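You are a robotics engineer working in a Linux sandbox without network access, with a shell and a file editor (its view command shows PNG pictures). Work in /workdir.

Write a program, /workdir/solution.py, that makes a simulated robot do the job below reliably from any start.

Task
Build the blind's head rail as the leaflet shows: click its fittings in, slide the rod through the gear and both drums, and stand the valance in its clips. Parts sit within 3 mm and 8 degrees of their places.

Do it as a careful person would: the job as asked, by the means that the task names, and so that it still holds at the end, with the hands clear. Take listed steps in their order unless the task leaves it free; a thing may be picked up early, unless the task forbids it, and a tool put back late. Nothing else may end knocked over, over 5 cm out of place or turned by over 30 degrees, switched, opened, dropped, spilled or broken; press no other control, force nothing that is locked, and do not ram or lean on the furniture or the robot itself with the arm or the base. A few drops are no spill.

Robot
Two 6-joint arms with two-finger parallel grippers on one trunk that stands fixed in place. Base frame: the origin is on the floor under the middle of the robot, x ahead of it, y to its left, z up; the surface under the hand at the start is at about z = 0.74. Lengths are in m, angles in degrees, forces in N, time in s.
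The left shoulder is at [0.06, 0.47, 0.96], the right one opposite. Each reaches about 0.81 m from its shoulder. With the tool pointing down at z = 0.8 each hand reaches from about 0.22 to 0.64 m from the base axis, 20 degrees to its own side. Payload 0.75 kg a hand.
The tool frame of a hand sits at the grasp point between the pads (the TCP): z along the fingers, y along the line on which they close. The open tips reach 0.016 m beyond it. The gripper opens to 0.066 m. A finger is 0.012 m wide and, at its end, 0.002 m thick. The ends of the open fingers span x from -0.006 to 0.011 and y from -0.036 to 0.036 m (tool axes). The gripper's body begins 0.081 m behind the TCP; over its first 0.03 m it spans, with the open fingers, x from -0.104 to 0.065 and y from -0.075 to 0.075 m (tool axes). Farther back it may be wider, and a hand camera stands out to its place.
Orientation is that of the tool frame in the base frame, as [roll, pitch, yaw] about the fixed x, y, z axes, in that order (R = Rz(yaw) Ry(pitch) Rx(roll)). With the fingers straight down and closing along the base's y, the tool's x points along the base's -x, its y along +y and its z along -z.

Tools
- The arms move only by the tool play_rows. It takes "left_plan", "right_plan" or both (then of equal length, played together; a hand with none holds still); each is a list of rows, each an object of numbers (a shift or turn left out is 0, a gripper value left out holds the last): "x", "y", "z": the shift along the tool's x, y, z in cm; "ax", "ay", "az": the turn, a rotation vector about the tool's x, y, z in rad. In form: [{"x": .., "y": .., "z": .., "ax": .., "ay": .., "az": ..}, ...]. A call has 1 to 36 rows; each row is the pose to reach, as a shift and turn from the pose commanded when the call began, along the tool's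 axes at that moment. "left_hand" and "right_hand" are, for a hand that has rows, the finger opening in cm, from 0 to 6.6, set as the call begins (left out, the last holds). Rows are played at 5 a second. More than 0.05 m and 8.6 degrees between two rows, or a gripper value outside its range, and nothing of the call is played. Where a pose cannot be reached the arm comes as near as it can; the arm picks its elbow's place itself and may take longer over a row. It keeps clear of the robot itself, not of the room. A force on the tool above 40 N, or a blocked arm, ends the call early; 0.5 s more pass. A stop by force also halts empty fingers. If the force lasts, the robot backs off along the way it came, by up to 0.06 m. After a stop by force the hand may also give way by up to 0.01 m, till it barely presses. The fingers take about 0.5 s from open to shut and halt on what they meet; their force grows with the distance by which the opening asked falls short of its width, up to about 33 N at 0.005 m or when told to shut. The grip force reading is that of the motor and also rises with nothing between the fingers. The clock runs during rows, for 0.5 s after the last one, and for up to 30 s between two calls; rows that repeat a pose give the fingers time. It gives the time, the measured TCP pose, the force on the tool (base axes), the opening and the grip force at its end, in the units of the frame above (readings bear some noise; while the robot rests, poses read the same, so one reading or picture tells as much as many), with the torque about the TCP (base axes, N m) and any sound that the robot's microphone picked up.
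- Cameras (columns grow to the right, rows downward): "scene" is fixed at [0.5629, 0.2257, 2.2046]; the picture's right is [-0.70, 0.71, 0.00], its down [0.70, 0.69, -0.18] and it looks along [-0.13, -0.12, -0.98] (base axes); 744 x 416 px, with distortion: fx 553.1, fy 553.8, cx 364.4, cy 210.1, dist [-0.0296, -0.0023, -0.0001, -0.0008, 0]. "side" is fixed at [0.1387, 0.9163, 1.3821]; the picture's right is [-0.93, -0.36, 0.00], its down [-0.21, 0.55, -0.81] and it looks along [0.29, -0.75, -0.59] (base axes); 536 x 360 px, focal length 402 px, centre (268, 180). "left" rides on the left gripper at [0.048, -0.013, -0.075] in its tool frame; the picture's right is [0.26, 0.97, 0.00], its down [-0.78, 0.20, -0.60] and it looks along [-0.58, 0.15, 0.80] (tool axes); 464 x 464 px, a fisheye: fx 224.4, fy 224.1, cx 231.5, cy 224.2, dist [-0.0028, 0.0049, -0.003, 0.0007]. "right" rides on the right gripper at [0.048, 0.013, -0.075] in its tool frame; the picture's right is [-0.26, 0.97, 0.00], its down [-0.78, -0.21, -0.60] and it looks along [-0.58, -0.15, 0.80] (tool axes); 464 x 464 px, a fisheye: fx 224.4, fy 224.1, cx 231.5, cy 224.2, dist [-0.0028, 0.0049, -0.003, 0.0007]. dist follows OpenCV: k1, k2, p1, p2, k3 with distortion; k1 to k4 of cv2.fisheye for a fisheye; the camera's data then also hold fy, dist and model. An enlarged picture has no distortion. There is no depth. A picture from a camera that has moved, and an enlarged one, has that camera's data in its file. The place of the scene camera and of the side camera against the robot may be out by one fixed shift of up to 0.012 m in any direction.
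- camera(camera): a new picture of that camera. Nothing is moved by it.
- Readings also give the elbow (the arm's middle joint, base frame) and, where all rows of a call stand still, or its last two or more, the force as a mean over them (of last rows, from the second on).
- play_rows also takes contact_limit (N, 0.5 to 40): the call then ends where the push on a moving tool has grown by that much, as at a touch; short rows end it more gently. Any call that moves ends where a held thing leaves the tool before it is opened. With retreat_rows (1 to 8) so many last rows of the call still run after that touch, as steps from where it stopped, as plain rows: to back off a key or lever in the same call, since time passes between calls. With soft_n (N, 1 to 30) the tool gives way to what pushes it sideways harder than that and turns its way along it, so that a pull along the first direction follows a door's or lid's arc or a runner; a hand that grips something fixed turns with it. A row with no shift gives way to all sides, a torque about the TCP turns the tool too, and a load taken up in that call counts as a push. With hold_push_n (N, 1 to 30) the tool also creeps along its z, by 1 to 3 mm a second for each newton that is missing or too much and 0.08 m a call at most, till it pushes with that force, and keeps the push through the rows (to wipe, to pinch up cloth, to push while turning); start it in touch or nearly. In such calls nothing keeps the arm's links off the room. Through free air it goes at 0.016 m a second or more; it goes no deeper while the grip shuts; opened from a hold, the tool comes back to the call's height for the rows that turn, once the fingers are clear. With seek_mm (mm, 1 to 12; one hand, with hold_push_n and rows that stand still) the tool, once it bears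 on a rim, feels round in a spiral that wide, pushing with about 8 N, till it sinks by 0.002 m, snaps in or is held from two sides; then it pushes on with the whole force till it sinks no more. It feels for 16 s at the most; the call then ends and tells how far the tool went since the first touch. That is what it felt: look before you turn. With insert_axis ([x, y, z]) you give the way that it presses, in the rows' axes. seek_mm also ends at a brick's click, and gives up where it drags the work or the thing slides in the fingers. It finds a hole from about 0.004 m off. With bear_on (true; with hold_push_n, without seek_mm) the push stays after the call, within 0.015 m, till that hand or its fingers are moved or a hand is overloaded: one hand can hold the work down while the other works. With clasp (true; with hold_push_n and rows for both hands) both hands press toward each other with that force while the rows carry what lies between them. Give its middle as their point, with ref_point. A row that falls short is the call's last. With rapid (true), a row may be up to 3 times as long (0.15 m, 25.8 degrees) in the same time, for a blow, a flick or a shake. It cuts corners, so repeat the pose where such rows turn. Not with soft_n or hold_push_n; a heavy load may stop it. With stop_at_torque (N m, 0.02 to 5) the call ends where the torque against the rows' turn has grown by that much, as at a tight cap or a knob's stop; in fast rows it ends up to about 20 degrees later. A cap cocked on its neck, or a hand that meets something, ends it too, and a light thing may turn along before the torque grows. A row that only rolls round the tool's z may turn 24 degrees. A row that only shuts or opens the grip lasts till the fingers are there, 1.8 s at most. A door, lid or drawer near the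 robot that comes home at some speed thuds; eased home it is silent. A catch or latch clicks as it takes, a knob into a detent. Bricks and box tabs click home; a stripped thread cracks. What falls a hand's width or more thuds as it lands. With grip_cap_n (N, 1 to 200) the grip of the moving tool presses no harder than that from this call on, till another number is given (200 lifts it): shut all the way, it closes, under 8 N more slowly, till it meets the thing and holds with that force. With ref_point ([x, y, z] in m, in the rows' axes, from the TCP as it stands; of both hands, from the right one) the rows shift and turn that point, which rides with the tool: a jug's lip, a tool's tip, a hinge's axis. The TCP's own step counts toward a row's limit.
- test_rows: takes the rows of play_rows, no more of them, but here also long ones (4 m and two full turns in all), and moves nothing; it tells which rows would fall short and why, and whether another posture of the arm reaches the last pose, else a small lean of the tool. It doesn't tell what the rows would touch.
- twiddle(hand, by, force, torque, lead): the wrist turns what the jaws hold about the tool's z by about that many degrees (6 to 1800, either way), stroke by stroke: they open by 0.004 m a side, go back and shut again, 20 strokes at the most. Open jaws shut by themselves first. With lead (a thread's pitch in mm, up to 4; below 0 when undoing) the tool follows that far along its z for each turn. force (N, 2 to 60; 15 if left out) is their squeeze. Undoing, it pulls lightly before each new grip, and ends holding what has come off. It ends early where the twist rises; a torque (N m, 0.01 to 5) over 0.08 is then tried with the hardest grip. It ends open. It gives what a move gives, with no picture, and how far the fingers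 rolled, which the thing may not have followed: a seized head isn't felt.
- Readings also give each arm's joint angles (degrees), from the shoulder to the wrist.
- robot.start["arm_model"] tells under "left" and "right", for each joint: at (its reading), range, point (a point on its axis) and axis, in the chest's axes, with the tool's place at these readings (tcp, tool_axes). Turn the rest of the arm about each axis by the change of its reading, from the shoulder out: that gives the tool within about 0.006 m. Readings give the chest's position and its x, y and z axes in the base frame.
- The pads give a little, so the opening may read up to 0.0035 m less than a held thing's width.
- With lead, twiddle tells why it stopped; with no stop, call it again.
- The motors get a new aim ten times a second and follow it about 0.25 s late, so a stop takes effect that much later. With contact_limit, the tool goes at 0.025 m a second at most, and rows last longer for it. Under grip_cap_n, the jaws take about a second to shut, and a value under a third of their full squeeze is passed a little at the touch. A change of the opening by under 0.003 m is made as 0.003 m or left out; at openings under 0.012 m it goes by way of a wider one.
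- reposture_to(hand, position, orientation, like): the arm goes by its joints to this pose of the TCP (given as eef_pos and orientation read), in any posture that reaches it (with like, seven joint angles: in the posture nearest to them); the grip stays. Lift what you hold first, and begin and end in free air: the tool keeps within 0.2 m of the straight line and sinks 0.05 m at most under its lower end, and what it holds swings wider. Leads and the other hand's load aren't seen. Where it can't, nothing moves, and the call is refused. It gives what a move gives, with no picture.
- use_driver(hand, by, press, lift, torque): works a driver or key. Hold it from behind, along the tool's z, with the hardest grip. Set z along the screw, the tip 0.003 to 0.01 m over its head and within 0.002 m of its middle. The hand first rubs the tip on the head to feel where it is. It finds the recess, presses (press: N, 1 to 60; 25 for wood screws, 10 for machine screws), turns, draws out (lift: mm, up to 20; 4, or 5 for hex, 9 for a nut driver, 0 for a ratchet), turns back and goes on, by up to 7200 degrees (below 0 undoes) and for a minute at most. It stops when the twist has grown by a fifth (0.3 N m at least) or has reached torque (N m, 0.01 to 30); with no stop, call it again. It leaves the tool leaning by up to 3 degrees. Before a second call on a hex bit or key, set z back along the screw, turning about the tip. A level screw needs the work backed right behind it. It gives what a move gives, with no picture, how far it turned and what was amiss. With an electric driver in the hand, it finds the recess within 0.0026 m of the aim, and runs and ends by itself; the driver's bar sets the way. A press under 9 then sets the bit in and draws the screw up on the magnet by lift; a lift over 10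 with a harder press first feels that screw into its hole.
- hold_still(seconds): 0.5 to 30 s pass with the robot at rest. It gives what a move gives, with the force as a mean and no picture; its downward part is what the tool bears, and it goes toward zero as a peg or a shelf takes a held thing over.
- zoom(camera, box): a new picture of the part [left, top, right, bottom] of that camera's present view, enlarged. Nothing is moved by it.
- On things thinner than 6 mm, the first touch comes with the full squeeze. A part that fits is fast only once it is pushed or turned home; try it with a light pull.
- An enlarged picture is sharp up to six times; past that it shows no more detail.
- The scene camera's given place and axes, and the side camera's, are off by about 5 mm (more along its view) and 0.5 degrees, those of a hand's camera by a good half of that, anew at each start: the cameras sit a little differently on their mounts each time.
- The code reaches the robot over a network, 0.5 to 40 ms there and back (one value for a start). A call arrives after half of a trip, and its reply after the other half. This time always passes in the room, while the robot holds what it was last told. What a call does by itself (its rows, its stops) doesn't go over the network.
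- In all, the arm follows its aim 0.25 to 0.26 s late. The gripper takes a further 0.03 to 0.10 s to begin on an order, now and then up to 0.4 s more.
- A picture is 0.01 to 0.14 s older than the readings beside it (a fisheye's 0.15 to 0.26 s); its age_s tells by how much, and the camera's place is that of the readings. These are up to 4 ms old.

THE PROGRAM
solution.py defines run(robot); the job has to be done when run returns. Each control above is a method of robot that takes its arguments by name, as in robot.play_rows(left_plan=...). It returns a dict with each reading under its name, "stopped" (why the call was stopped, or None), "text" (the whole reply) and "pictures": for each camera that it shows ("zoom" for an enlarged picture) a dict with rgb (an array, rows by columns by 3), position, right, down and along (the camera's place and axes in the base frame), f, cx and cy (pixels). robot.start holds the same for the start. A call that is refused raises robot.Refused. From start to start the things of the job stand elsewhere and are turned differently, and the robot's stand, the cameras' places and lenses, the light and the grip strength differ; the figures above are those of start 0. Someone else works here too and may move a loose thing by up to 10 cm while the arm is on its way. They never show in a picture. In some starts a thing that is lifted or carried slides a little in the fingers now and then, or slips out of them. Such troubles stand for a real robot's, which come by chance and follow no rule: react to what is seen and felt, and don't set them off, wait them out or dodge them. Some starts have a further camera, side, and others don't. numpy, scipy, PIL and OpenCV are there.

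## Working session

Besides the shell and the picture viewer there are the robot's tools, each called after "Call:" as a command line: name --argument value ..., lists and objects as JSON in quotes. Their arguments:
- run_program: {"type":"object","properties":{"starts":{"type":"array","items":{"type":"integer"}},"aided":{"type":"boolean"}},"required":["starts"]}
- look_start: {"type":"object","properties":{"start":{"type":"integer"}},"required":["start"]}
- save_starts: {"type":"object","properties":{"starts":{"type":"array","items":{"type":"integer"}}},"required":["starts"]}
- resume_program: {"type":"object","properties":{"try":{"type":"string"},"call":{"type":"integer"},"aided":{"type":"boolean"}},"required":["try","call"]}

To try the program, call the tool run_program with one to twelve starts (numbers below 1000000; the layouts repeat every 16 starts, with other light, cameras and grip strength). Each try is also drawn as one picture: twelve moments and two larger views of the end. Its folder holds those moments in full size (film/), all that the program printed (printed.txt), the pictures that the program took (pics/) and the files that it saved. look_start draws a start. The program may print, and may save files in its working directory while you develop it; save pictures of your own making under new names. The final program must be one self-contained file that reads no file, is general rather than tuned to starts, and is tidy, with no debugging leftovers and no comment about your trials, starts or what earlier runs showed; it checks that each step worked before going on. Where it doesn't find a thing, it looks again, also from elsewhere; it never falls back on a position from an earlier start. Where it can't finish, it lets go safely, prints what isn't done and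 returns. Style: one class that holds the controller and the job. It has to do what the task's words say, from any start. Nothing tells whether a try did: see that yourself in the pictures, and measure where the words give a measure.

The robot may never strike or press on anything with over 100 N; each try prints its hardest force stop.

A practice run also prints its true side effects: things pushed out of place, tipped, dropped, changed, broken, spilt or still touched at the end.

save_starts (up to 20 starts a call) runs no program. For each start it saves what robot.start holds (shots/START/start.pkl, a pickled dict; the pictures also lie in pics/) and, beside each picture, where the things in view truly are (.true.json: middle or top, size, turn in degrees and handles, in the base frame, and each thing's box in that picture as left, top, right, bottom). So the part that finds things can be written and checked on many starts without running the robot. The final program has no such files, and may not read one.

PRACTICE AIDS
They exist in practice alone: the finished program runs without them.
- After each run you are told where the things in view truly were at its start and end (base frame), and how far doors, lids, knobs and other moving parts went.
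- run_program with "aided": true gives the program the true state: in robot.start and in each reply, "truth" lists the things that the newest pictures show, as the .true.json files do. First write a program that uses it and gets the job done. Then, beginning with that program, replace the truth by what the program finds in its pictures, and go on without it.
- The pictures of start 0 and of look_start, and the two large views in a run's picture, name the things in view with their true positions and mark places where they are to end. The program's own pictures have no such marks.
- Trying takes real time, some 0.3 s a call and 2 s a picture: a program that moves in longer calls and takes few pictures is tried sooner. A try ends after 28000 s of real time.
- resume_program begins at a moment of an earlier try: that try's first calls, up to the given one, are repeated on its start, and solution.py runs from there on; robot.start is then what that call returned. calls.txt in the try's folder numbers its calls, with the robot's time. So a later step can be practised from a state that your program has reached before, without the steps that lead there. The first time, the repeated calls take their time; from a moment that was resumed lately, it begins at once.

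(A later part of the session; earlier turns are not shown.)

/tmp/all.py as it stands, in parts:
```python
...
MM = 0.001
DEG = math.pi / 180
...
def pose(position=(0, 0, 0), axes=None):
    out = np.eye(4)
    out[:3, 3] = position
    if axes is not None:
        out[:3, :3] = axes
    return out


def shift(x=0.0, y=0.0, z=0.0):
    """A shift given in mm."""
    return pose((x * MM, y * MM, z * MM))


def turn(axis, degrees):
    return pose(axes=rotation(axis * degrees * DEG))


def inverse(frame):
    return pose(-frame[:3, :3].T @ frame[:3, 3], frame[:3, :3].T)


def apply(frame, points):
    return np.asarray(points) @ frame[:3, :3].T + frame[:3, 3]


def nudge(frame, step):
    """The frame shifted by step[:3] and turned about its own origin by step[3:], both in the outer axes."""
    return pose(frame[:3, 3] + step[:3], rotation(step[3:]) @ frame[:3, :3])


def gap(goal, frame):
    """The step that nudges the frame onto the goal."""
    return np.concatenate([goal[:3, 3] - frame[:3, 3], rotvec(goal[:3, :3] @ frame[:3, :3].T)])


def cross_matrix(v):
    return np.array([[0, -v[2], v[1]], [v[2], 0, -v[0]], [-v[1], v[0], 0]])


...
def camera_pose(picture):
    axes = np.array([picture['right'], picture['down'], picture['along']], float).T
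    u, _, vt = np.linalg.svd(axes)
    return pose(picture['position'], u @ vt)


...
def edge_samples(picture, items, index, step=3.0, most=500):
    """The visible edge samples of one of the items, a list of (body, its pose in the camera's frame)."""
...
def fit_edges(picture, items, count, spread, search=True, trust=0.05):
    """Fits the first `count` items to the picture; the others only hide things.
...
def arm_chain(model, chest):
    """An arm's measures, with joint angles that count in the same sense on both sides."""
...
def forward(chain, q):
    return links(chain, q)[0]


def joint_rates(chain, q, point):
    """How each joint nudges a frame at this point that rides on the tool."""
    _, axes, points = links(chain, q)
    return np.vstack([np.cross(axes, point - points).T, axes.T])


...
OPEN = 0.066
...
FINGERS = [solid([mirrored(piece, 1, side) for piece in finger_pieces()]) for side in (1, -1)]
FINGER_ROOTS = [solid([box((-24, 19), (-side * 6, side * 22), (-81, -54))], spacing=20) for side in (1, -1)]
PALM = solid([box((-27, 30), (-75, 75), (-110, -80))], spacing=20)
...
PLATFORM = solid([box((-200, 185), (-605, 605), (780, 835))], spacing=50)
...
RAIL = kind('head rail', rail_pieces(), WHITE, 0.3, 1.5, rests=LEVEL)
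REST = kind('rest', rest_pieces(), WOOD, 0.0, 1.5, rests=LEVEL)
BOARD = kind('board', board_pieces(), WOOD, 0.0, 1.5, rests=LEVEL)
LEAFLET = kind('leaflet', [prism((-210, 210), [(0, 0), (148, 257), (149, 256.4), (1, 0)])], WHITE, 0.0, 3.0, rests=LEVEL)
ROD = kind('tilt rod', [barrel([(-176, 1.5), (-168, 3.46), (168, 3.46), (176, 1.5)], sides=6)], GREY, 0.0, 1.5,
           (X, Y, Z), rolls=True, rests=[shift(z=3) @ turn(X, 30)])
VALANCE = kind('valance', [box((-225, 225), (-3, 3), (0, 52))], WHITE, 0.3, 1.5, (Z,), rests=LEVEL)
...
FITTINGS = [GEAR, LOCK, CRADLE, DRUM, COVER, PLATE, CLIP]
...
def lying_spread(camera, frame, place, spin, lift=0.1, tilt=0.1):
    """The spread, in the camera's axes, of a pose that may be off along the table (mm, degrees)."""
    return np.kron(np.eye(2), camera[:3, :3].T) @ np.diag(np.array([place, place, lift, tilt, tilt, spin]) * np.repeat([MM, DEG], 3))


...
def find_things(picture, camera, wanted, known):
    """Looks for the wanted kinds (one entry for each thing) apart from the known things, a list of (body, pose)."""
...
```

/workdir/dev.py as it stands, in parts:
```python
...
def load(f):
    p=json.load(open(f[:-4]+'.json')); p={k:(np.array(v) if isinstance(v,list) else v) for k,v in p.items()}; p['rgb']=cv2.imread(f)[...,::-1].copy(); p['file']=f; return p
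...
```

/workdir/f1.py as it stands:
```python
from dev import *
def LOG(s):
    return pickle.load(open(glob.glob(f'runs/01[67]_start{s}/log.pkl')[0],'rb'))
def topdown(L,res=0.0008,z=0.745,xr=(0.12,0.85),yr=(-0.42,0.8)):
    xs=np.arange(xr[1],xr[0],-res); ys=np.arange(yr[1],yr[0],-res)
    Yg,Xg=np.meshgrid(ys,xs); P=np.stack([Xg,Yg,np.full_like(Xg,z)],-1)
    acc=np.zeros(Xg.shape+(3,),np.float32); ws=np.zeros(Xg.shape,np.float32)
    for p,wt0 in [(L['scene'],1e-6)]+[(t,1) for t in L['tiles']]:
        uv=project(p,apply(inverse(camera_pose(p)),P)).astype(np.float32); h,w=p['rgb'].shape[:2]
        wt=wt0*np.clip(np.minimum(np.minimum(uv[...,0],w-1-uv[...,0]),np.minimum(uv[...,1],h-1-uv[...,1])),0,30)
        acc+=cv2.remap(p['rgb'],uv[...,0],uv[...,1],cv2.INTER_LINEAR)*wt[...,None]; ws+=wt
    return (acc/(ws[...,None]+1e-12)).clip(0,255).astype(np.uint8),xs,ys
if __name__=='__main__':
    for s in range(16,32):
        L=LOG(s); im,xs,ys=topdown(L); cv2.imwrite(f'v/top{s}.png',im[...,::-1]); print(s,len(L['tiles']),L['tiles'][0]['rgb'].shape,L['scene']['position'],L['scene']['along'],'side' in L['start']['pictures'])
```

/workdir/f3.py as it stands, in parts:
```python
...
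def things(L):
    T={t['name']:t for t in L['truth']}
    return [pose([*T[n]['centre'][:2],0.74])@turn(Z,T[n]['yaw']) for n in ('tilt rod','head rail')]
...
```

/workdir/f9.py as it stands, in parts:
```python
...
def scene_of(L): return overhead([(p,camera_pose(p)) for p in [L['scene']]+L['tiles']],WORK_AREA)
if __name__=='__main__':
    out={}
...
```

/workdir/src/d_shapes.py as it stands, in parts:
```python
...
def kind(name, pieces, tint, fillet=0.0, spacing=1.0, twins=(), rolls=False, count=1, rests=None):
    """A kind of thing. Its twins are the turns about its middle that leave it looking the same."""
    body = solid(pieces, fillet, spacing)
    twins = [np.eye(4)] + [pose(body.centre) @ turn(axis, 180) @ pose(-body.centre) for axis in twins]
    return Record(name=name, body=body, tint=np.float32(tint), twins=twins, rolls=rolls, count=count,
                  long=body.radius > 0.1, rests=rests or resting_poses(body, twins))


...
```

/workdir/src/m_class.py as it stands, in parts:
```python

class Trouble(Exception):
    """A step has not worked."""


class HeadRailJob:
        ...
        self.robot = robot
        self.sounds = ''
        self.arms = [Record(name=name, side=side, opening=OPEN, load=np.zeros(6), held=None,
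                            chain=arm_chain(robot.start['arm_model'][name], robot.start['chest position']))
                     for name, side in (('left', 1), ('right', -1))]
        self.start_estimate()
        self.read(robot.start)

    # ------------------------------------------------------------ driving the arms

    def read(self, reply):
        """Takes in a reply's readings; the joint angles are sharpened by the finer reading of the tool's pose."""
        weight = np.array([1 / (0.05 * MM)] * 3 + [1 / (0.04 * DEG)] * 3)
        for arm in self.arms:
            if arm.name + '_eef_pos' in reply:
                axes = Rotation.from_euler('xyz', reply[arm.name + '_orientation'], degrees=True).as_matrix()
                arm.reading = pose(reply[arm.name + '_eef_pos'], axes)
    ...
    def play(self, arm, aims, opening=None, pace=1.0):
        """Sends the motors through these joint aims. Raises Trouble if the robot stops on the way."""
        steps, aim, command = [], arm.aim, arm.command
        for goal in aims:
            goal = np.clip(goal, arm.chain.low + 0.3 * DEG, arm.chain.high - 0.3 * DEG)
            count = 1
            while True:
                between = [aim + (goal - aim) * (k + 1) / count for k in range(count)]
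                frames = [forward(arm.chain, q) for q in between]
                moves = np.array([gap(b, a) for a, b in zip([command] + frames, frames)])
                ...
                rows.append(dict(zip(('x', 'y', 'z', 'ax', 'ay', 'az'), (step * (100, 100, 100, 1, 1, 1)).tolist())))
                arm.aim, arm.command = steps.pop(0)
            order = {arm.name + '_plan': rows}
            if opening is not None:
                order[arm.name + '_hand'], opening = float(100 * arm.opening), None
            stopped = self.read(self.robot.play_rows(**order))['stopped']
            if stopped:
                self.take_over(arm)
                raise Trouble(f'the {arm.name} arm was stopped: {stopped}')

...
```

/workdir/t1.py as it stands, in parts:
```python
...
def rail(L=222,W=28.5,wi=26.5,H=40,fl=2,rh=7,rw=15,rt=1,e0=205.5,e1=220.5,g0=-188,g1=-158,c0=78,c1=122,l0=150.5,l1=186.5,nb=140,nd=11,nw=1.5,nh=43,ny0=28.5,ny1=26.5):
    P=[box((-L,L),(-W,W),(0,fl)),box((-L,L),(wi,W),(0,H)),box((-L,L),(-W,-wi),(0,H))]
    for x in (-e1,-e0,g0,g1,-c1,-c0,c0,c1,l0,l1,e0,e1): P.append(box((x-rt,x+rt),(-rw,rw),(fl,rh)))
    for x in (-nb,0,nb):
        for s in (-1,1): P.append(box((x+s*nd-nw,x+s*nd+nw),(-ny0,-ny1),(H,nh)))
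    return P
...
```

View /workdir/v/m.png

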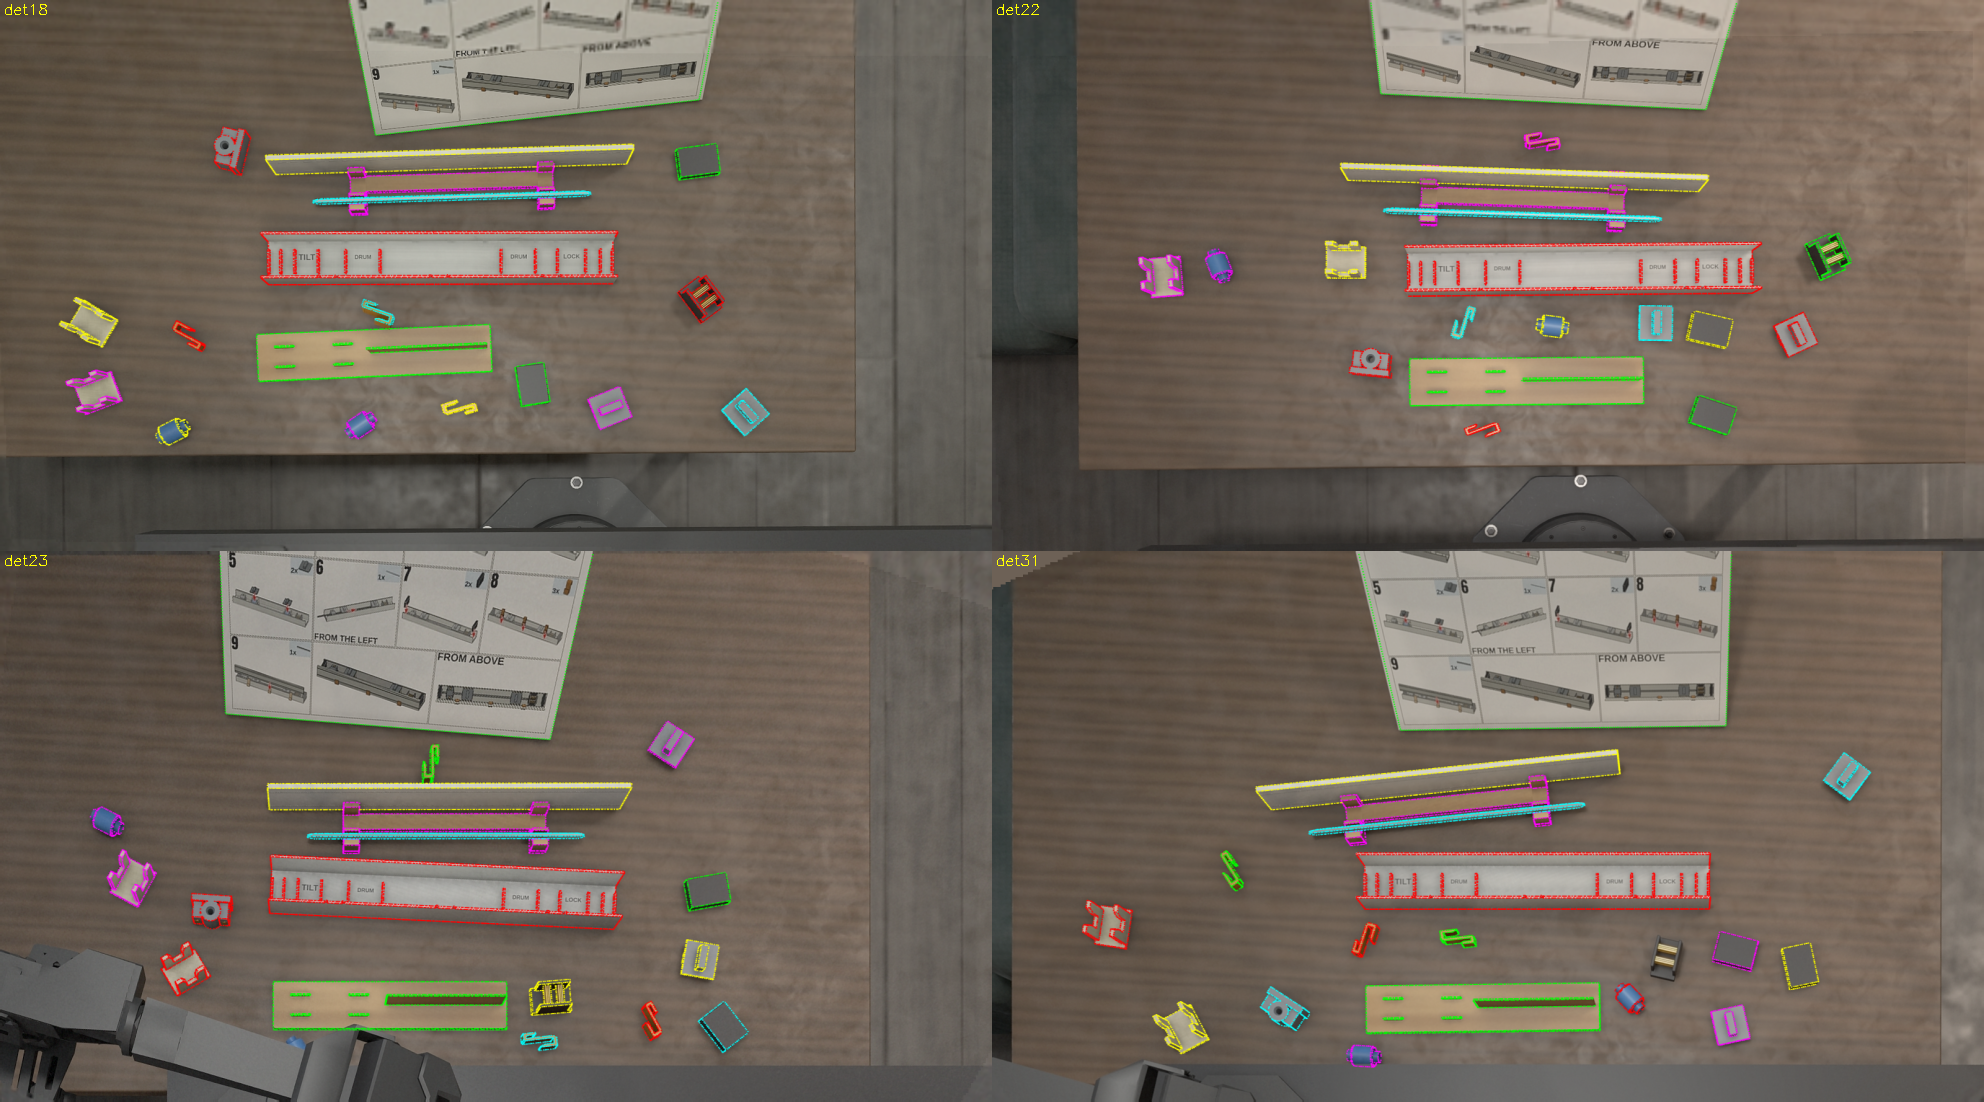

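```bash
cd /workdir; cat > src/n_know.py <<'EOF'

    # ------------------------------------------------------------ knowing where things are
    #
    # One Kalman filter holds the arms' joint errors, the cameras' places and the things' poses. Cameras and things
    # are nodes: each has a frame in its parent, which is the room (None), an arm's tool or another thing.

    def grow(self, spreads):
        """Adds independent errors to the filter and gives the index of the first."""
        at = len(self.covariance)
        self.covariance = np.pad(self.covariance, (0, len(spreads)))
        self.covariance[at:, at:] = np.diag(np.square(spreads))
        return at

    def add_node(self, frame, parent, doubt, **more):
        self.nodes.append(Record(at=self.grow(doubt * DOUBT_UNITS), frame=frame, parent=parent, **more))
        return self.nodes[-1]

    def loosen(self, node, doubt):
        """Allows for a movement of this size (mm and degrees, in the parent's axes) that nobody has seen."""
        span = slice(node.at, node.at + 6)
        self.covariance[span, span] += np.diag(np.square(doubt * DOUBT_UNITS))

    def note_joints(self, arm, q):
        """Takes new joint readings. A joint that has moved has taken up its play anew."""
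        kept = np.exp(-np.abs(q - arm.joints) / (3 * DEG))
        offsets, play = np.arange(arm.at, arm.at + 6), np.arange(arm.at + 6, arm.at + 12)
        arm.errors[6:12] *= kept
        self.covariance[play] *= kept[:, None]
        self.covariance[:, play] *= kept
        self.covariance[play, play] += (1 - kept ** 2) * JOINT_PLAY ** 2
        self.covariance[offsets, offsets] += np.abs(q - arm.joints) * (0.015 * DEG) ** 2
        arm.joints = q

    @staticmethod
    def tool_at(arm, q):
        """Where the tool truly is at these joint readings."""
        return pose(arm.errors[12:]) @ forward(arm.chain, q + arm.errors[:6] + arm.errors[6:12])

    def place(self, node):
        if node is None:
            return np.eye(4)
        if node in self.arms:
            return self.tool_at(node, node.joints)
        return self.place(node.parent) @ node.frame

    def rates(self, node, point):
        """How the filter's errors nudge a frame at this point that rides on the node."""
        out = np.zeros((6, len(self.covariance)))
        while node is not None and node not in self.arms:
            if node.at is not None:
                parent = self.place(node.parent)
                out[:, node.at:node.at + 6] = np.kron(np.eye(2), parent[:3, :3])
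                out[:3, node.at + 3:node.at + 6] = cross_matrix(apply(parent, node.frame[:3, 3]) - point) @ parent[:3, :3]
            node = node.parent
        if node is not None:
            out[:, node.at:node.at + 12] = np.tile(joint_rates(node.chain, node.joints + node.errors[:6], point), 2)
            out[:3, node.at + 12:node.at + 15] = np.eye(3)
        return out

    def relative_rates(self, node, other):
        """How the filter's errors nudge the node as seen from the other one."""
        point = self.place(node)[:3, 3]
        return np.kron(np.eye(2), self.place(other)[:3, :3].T) @ (self.rates(node, point) - self.rates(other, point))

    def relative(self, node, other):
        return inverse(self.place(other)) @ self.place(node)

    def attach(self, thing, parent, doubt):
        """From now on the thing rides on this parent."""
        rates, span = self.relative_rates(thing, parent), slice(thing.at, thing.at + 6)
        thing.frame, thing.parent = self.relative(thing, parent), parent
        self.covariance[span] = rates @ self.covariance
        self.covariance[:, span] = self.covariance @ rates.T
        self.loosen(thing, doubt)

    def set_pose(self, thing, parent, frame, doubt):
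        """Forgets what was known of the thing and starts again from this pose in the parent."""
        thing.parent, thing.frame = parent, frame
        self.covariance[thing.at:thing.at + 6] = self.covariance[:, thing.at:thing.at + 6] = 0
        self.loosen(thing, doubt)

    def update(self, rates, information, pull):
        """Takes in a measurement of rates @ errors, given by its information and its pull."""
        spread = self.covariance @ rates.T
        gain = spread @ np.linalg.inv(np.eye(len(rates)) + information @ rates @ spread)
        step = gain @ pull
        self.covariance -= gain @ information @ spread.T
        self.covariance = (self.covariance + self.covariance.T) / 2
        for arm in self.arms:
            arm.errors += step[arm.at:arm.at + 15]
        for node in self.nodes:
            node.frame = nudge(node.frame, step[node.at:node.at + 6])

    # ------------------------------------------------------------ measuring in pictures

    def fingers(self, arm):
        return [Record(at=None, parent=arm, frame=pose(side * arm.width / 2 * Y), kind=Record(body=body))
                for side, body in zip((1, -1), FINGERS)]

    def screens(self, camera, but=()):
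        """All that may hide a thing from this camera, as (body, pose in the room)."""
        found = [(thing.kind.body, self.place(thing)) for thing in self.things if thing not in but and not thing.lost]
        for arm in self.arms:
            if camera.parent is arm:
                found.append((PALM, self.place(arm)))
                for finger, root in zip(self.fingers(arm), FINGER_ROOTS):
                    found += [(body, self.place(finger)) for body in (root, finger.kind.body)
                              if all(body is not thing.kind.body for thing in but)]
        return found + [(PLATFORM, np.eye(4))]

    def fit(self, picture, camera, things):
        """Fits these things together to the picture, within what the filter allows. Nothing is learnt yet."""
        back = inverse(self.place(camera))
        rates = np.vstack([self.relative_rates(thing, camera) for thing in things])
        floor = np.concatenate([np.repeat([0.12 * MM + 0.0006 * np.linalg.norm(self.relative(thing, camera)[:3, 3]),
                                           0.1 * MM / thing.kind.body.radius], 3) for thing in things]) ** 2
        sizes, axes = np.linalg.eigh(1.5 * rates @ self.covariance @ rates.T + np.diag(floor))
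        items = [(thing.kind.body, back @ self.place(thing)) for thing in things]
        fit = fit_edges(picture, items + [(body, back @ frame) for body, frame in self.screens(camera, things)],
                        len(things), axes * np.sqrt(sizes))
        if fit is not None:
            fit.rates, fit.floor = rates, floor
            fit.step = np.concatenate([gap(frame, item[1]) for frame, item in zip(fit.frames, items)])
        return fit

    def learn(self, fit, good):
        """Takes the fitted poses of the good things into the filter."""
        used = np.repeat(good, 6)
        information = fit.information * np.outer(used, used)
        soften = np.linalg.inv(np.eye(len(used)) + information * fit.floor)
        self.update(fit.rates, soften @ information, soften @ (fit.gradient * used + information @ fit.step))

    def in_view(self, picture, camera, thing):
        """How many pixels of this thing's edges the picture should show."""
        back = inverse(self.place(camera))
        items = [(thing.kind.body, self.place(thing))] + self.screens(camera, [thing])
        return 5 * edge_samples(picture, [(body, back @ frame) for body, frame in items], 0, 5.0, 400).weight.sum()

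    def measure(self, picture, camera, things, least=0.3):
        """Measures these things together. Tells for each whether the picture shows it where it is expected."""
        fit = self.fit(picture, camera, things)
        if fit is None:
            return np.zeros(len(things), bool)
        good = (fit.found > least) & (fit.amount > 15)
        self.learn(fit, good)
        for thing, found in zip(things, fit.found):
            thing.found = found
        return good
EOF
python3 - <<'EOF'
s=open('/workdir/src/m_class.py').read()
a=s.index('class Trouble'); b=s.index('    # ------------------------------------------------------------ driving')
s=s[:a].rstrip('\n')+'''

# ---------------------------------------------------------------- the job

DOUBT_UNITS = np.repeat([MM, DEG], 3)
JOINT_PLAY = np.array([0.04, 0.04, 0.05, 0.08, 0.08, 0.1]) * DEG
ARM_DOUBT = np.concatenate([np.array([1.6, 0.8, 0.8, 3, 3, 3]) * DEG, JOINT_PLAY, [0.3 * MM] * 3])


class HeadRailJob:
    """Drives both arms, keeps track of where everything is, and builds the head rail."""

    def __init__(self, robot):
        self.robot, self.sounds = robot, ''
        self.covariance, self.nodes, self.things = np.zeros((0, 0)), [], []
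        self.arms = [Record(name=name, side=side, at=self.grow(ARM_DOUBT), errors=np.zeros(15), joints=np.zeros(6),
                            chain=arm_chain(robot.start['arm_model'][name], robot.start['chest position']),
                            opening=OPEN, load=np.zeros(6), held=None) for name, side in (('left', 1), ('right', -1))]
        self.read(robot.start)
        for arm in self.arms:
            mount = inverse(arm.reading) @ camera_pose(robot.start['pictures'][arm.name])
            arm.camera = self.add_node(mount, arm, (3, 3, 3, 0.3, 0.3, 0.3))
        self.scene = self.add_node(pose(robot.start['pictures']['scene']['position'], np.array([-Y, -X, -Z]).T), None,
                                   (7, 7, 10, 0.5, 0.5, 0.5))

'''+s[b:].replace('raise Trouble','raise RuntimeError').replace('Raises Trouble','Raises RuntimeError')
open('/workdir/src/m_class.py','w').write('\n\n'+s.lstrip('\n'))
EOF
cat > f13.py <<'EOF'
from f9 import *
class R: pass
def setup(s):
    L=LOG(s); r=R(); r.start=L['start']; j=HeadRailJob(r); pic=scene_of(L); C=j.place(j.scene)
    fn=f'/tmp/found{s}.pkl'
    ALL={k.name:k for k in FITTINGS+[RAIL,BOARD,REST,LEAFLET,ROD,VALANCE]}
    if not os.path.exists(fn):
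        known=[(PLATFORM,np.eye(4))]; big=find_things(pic,C,[RAIL,BOARD,REST],known); out=[(f.kind,f.frame,False) for f in big]
        for f in big:
            if f.kind is REST: out+=[(VALANCE,f.frame@shift(0,43.3,6),False),(ROD,f.frame@shift(0,0,19)@turn(X,30),False)]
        for w in ([LEAFLET],[k for k in FITTINGS for _ in range(k.count)]):
            out+=[(f.kind,f.frame,f.leaning) for f in find_things(pic,C,w,known+[(k.body,F) for k,F,_ in out])]
        pickle.dump([(k.name,F,l) for k,F,l in out],open(fn,'wb'))
    for n,F,l in pickle.load(open(fn,'rb')):
        t=j.add_node(F,None,np.array((15,15,3,8,8,3) if l else (15,15,0.1,0.1,0.1,3)),kind=ALL[n],lost=False); j.things.append(t)
    return L,j,pic
def anchor(j,pic,t):
    back=inverse(j.place(j.scene)); items=[(t.kind.body,back@j.place(t))]+[(b,back@f) for b,f in j.screens(j.scene,[t])]
    rates=j.relative_rates(t,j.scene); 
    lean=j.covariance[t.at+2,t.at+2]>1e-6
    fit=fit_edges(pic,items,1,lying_spread(j.place(j.scene),None,1,2,*((1,3) if lean else ())),False)
    fit.rates=rates; fit.floor=np.repeat([0.4*MM,0.4*MM/t.kind.body.radius],3)**2; fit.step=gap(fit.frames[0],items[0][1])
    P=np.diag([1,1,0,0,0,1.]) if not lean else np.eye(6)
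    j.learn(fit,[True])
if __name__=='__main__':
  for s in map(int,sys.argv[1:]):
    L,j,pic=setup(s)
    for t in j.things: anchor(j,pic,t)
    t0=time.time(); ims=[]
    for h,q,T,p in L['views']:
        if p.get('model')!='fisheye': continue
        arm=j.arms[h=='right']; j.note_joints(arm,q); arm.width=0.066
        first=not hasattr(arm,'seen'); arm.seen=True
        fg=j.measure(p,arm.camera,j.fingers(arm))
        vis=sorted([(j.in_view(p,arm.camera,t),k) for k,t in enumerate(j.things)],reverse=True)
        ts=[j.things[k] for v,k in vis if v>80 and j.things[k].kind is not LEAFLET][:10]
        before=j.place(arm); g=j.measure(p,arm.camera,ts); d=gap(j.place(arm),before)
        print(s,h[0],fg*1,' '.join(f'{t.kind.name.split()[-1][:2]}{t.found*100:.0f}' for t in ts),'|',d[:3]/MM,d[3:]/DEG)
    print('time',round(time.time()-t0,1),[a.errors[:6]/DEG for a in j.arms],[np.sqrt(np.diag(j.covariance))[a.at:a.at+6]/DEG for a in j.arms])
    tr=[]
    for t in L['truth']:
        tr.append(min((apply(j.place(u),u.kind.body.centre)-t['centre'] for u in j.things if u.kind.name==t['name']),key=np.linalg.norm)/MM)
    tr=np.array(tr); print('truth miss',np.median(tr,0),np.median(np.abs(tr),0),np.abs(tr).max(0))
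EOF
(python3 f13.py 16 > /tmp/a &  python3 f13.py 25 > /tmp/b; wait); cat /tmp/a /tmp/b
```

```text
16 l [1 1] ra44 bo58 cr48 cr50 va77 re47 ge38 ro62 dr33 cl52 | [ -8.37 -10.22   0.2 ] [-2.43  2.25  1.4 ]
16 l [1 1] ra62 bo59 re49 ro65 va88 cr52 cr44 cl34 ge44 cl54 | [3.35 3.03 0.82] [-0.27 -0.63 -0.02]
16 l [1 1] ra46 bo57 ro35 va50 cr51 ge47 re58 cl51 cr42 | [ 1.82 -1.88  1.11] [-0.07 -0.21  0.1 ]
16 l [1 1] ra58 re47 va84 ro69 cr60 ge42 bo60 cr61 | [-0.34  0.44  0.15] [ 0.11  0.08 -0.03]
16 l [1 1] ra49 bo56 ro67 re50 cl54 cl42 va70 cl53 co60 lo57 | [-0.54 -0.18 -0.27] [ 0.05  0.16 -0.04]
16 r [1 1] ra33 va37 ro40 lo46 re37 co64 co64 pl50 pl47 dr18 | [ -3.65 -20.87  -0.17] [-4.12  2.16 -1.02]
16 r [1 1] ra41 ro57 re47 va59 bo45 lo48 co61 cl51 co66 pl34 | [-5.67  5.81  1.42] [ 0.23 -0.87 -0.1 ]
16 r [1 1] ra31 bo62 co65 co62 va36 pl60 pl51 cr18 ro48 re30 | [0.35 1.56 1.15] [0.08 0.09 0.32]
16 r [1 1] ra35 lo44 co63 co65 cl54 re41 pl31 ro51 dr24 pl49 | [-0.54  0.1  -0.33] [-0.09  0.09 -0.01]
16 r [1 1] ra28 co59 cl55 co65 pl49 dr23 pl38 va54 bo53 | [-0.28  1.04  0.04] [0.16 0.02 0.07]
time 2.3 [array([ 0.33,  0.01, -0.11, -2.97,  1.26, -0.4 ]), array([ 0.33,  0.12, -0.12, -2.71,  4.48,  2.14])] [array([0.11, 0.15, 0.2 , 0.08, 0.1 , 0.15]), array([0.11, 0.15, 0.21, 0.09, 0.1 , 0.19])]
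truth miss [-7.82 -5.55 -0.01] [7.82 5.55 0.09] [11.37  8.09  0.51]
25 l [1 1] ra48 bo63 re35 va84 cr54 ro71 ge42 co60 cl50 dr39 | [ 4.61  5.   -0.71] [ 2.14  0.14 -0.63]
25 l [1 1] ra61 bo63 re39 ro65 va79 cr48 co67 cl37 cl32 cl31 | [1.59 1.49 1.54] [-0.45 -0.36  0.33]
25 l [1 1] ra47 ro57 va64 re38 cr54 cl25 cr46 bo63 ge48 | [-2.19 -0.03 -0.63] [-0.25  0.03 -0.09]
25 l [1 1] ra47 re41 ro63 va67 cr59 cr63 ge46 bo71 | [-0.01 -0.2   0.07] [ 0.19 -0.09 -0.01]
25 l [1 1] ra64 re56 ro63 bo69 va86 lo51 co62 dr62 co68 cl40 | [-0.68  0.66 -0.17] [0.11 0.06 0.09]
25 r [1 1] ra43 va55 ro65 re46 lo30 co59 cl46 bo65 co55 cl45 | [ 0.4  -5.89 -0.54] [0.02 3.23 1.62]
25 r [1 1] ra40 re59 ro71 bo52 va79 co71 cl50 co63 ge40 pl69 | [-3.06 -1.28  3.69] [ 0.17  0.09 -0.86]
25 r [1 1] ra36 bo50 va36 lo30 re39 co66 cl43 cl60 ro48 pl63 | [-3.66  0.72  0.16] [-0.14  0.62  0.25]
25 r [1 1] ra58 lo32 re47 ro63 co68 co64 cl58 pl55 bo66 dr36 | [ 0.31 -0.11 -0.71] [-0.08 -0.04  0.2 ]
25 r [1 1] ra32 lo38 cl63 bo57 co62 co64 cl69 va64 pl67 re30 | [-1.05 -0.16 -0.49] [-0.    0.13  0.14]
time 2.5 [array([-0.96,  0.13,  0.05,  1.86,  0.53, -0.01]), array([-0.99,  0.15, -0.66,  2.28,  3.53, -2.33])] [array([0.1 , 0.16, 0.22, 0.08, 0.1 , 0.15]), array([0.11, 0.15, 0.2 , 0.08, 0.1 , 0.19])]
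truth miss [-4.45 -0.38 -0.02] [4.45 0.88 0.11] [6.95 2.54 3.22]
```

```bash
cd /workdir; cat > f14.py <<'EOF'
from f13 import *
def report(j,L):
    tr=[]
    for t in L['truth']:
        tr.append(min((apply(j.place(u),u.kind.body.centre)-t['centre'] for u in j.things if u.kind.name==t['name']),key=np.linalg.norm)/MM)
    tr=np.array(tr); return np.median(tr,0),np.median(np.abs(tr-np.median(tr,0)),0)
for s in map(int,sys.argv[1:]):
    L,j,pic=setup(s); P0=j.covariance.copy()
    for rnd in range(3):
        j.covariance=P0.copy(); D=[]; F=[]
        for t in j.things: anchor(j,pic,t)
        for h,q,T,p in L['views']:
            if p.get('model')!='fisheye': continue
            arm=j.arms[h=='right']; j.note_joints(arm,q); arm.width=0.066
            fg=j.measure(p,arm.camera,j.fingers(arm))
            vis=sorted([(j.in_view(p,arm.camera,t),k) for k,t in enumerate(j.things)],reverse=True)
            ts=[j.things[k] for v,k in vis if v>80 and j.things[k].kind is not LEAFLET][:10]
            before=j.place(arm); g=j.measure(p,arm.camera,ts); D.append(gap(j.place(arm),before)); F.append(np.mean([t.found for t in ts]))
        print(s,rnd,*report(j,L),[a.errors[:6]/DEG for a in j.arms],round(np.mean(F),3),round(min(F),2))
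EOF
(python3 f14.py 16 17 18 > /tmp/a &  python3 f14.py 25 26 27 > /tmp/b; wait); cat /tmp/a /tmp/b | sed 's/array//g'
```

```text
16 0 [-7.82 -5.55 -0.01] [2.27 1.25 0.09] [([ 0.33,  0.01, -0.11, -2.97,  1.26, -0.4 ]), ([ 0.33,  0.12, -0.12, -2.71,  4.48,  2.14])] 0.505 0.44
16 1 [-7.51 -5.42 -0.  ] [1.87 1.09 0.11] [([ 0.35,  0.07, -0.21, -2.96,  1.32, -0.47]), ([ 0.33,  0.19, -0.21, -2.69,  4.5 ,  2.07])] 0.51 0.46
16 2 [-7.35 -5.36 -0.01] [1.82 0.91 0.14] [([ 0.36,  0.08, -0.22, -2.97,  1.31, -0.48]), ([ 0.32,  0.22, -0.24, -2.69,  4.48,  2.06])] 0.511 0.46
17 0 [ 3.02 -1.36 -0.  ] [1.3  0.21 0.1 ] [([-0.39,  0.16, -0.2 ,  0.33, -1.3 ,  0.39]), ([ 1.21,  0.12, -0.24, -2.91, -0.75,  1.77])] 0.481 0.35
17 1 [ 2.87 -2.37 -0.01] [1.44 0.38 0.1 ] [([-0.5 ,  0.29, -0.41,  0.39, -1.3 ,  0.3 ]), ([ 1.13,  0.09, -0.18, -2.9 , -0.71,  1.76])] 0.485 0.35
17 2 [ 2.94 -2.62 -0.01] [1.49 0.43 0.13] [([-0.52,  0.34, -0.47,  0.39, -1.29,  0.3 ]), ([ 1.12,  0.07, -0.15, -2.89, -0.7 ,  1.77])] 0.486 0.35
18 0 [-1.78 -1.26 -0.  ] [0.95 0.54 0.12] [([-1.12,  0.1 ,  0.05,  2.32,  0.77, -1.7 ]), ([-0.38, -0.04,  0.41, -0.15,  0.71,  4.28])] 0.457 0.37
18 1 [-3.16  0.29 -0.  ] [2.18 1.08 0.13] [([-1.08,  0.12,  0.03,  2.48,  0.84, -1.77]), ([-0.13, -0.12,  0.47, -0.06,  0.82,  4.71])] 0.47 0.4
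18 2 [-3.69  1.24 -0.  ] [1.2  0.86 0.14] [([-0.88,  0.14,  0.03,  2.47,  0.87, -1.75]), ([-0.03, -0.31,  0.62, -0.17,  0.72,  4.71])] 0.47 0.38
25 0 [-4.45 -0.38 -0.02] [1.19 0.68 0.1 ] [([-0.96,  0.13,  0.05,  1.86,  0.53, -0.01]), ([-0.99,  0.15, -0.66,  2.28,  3.53, -2.33])] 0.542 0.47
25 1 [-5.47 -0.51 -0.03] [1.81 0.71 0.07] [([-1.06,  0.02,  0.19,  1.85,  0.5 , -0.05]), ([-0.87, -0.02, -0.49,  2.28,  3.57, -2.16])] 0.543 0.47
25 2 [-5.87 -0.46 -0.04] [1.76 0.77 0.06] [([-1.08,  0.02,  0.22,  1.84,  0.5 , -0.07]), ([-0.82, -0.05, -0.47,  2.28,  3.59, -2.13])] 0.542 0.48
26 0 [ 1.62 -0.51  0.  ] [1.48 0.73 0.1 ] [([ 0.08, -0.09,  0.12, -0.88, -1.  , -1.5 ]), ([ 0.12,  0.21, -0.35, -0.61,  0.59,  2.49])] 0.525 0.46
26 1 [ 1.21 -1.44 -0.  ] [1.76 0.8  0.1 ] [([-0.05, -0.03,  0.06, -0.86, -1.01, -1.54]), ([ 0.11,  0.11, -0.17, -0.62,  0.57,  2.53])] 0.518 0.46
26 2 [ 1.32 -1.76 -0.01] [1.9  0.9  0.08] [([-0.07,  0.  ,  0.  , -0.87, -1.01, -1.51]), ([ 0.07,  0.07, -0.1 , -0.61,  0.56,  2.53])] 0.518 0.46
27 0 [-3.98 -5.06 -0.01] [1.79 0.93 0.09] [([ 0.25, -0.28,  0.33, -2.5 , -0.29,  2.68]), ([-0.35, -0.21,  0.38, -1.12,  2.56, -0.14])] 0.504 0.43
27 1 [-5.14 -5.48 -0.03] [2.27 1.16 0.08] [([ 0.07, -0.28,  0.36, -2.45, -0.29,  2.64]), ([-0.27, -0.33,  0.56, -1.07,  2.67,  0.01])] 0.511 0.45
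27 2 [-5.09 -5.63 -0.04] [2.18 1.1  0.06] [([ 0.06, -0.23,  0.34, -2.47, -0.31,  2.62]), ([-0.3 , -0.29,  0.58, -1.04,  2.6 , -0.04])] 0.514 0.45
```

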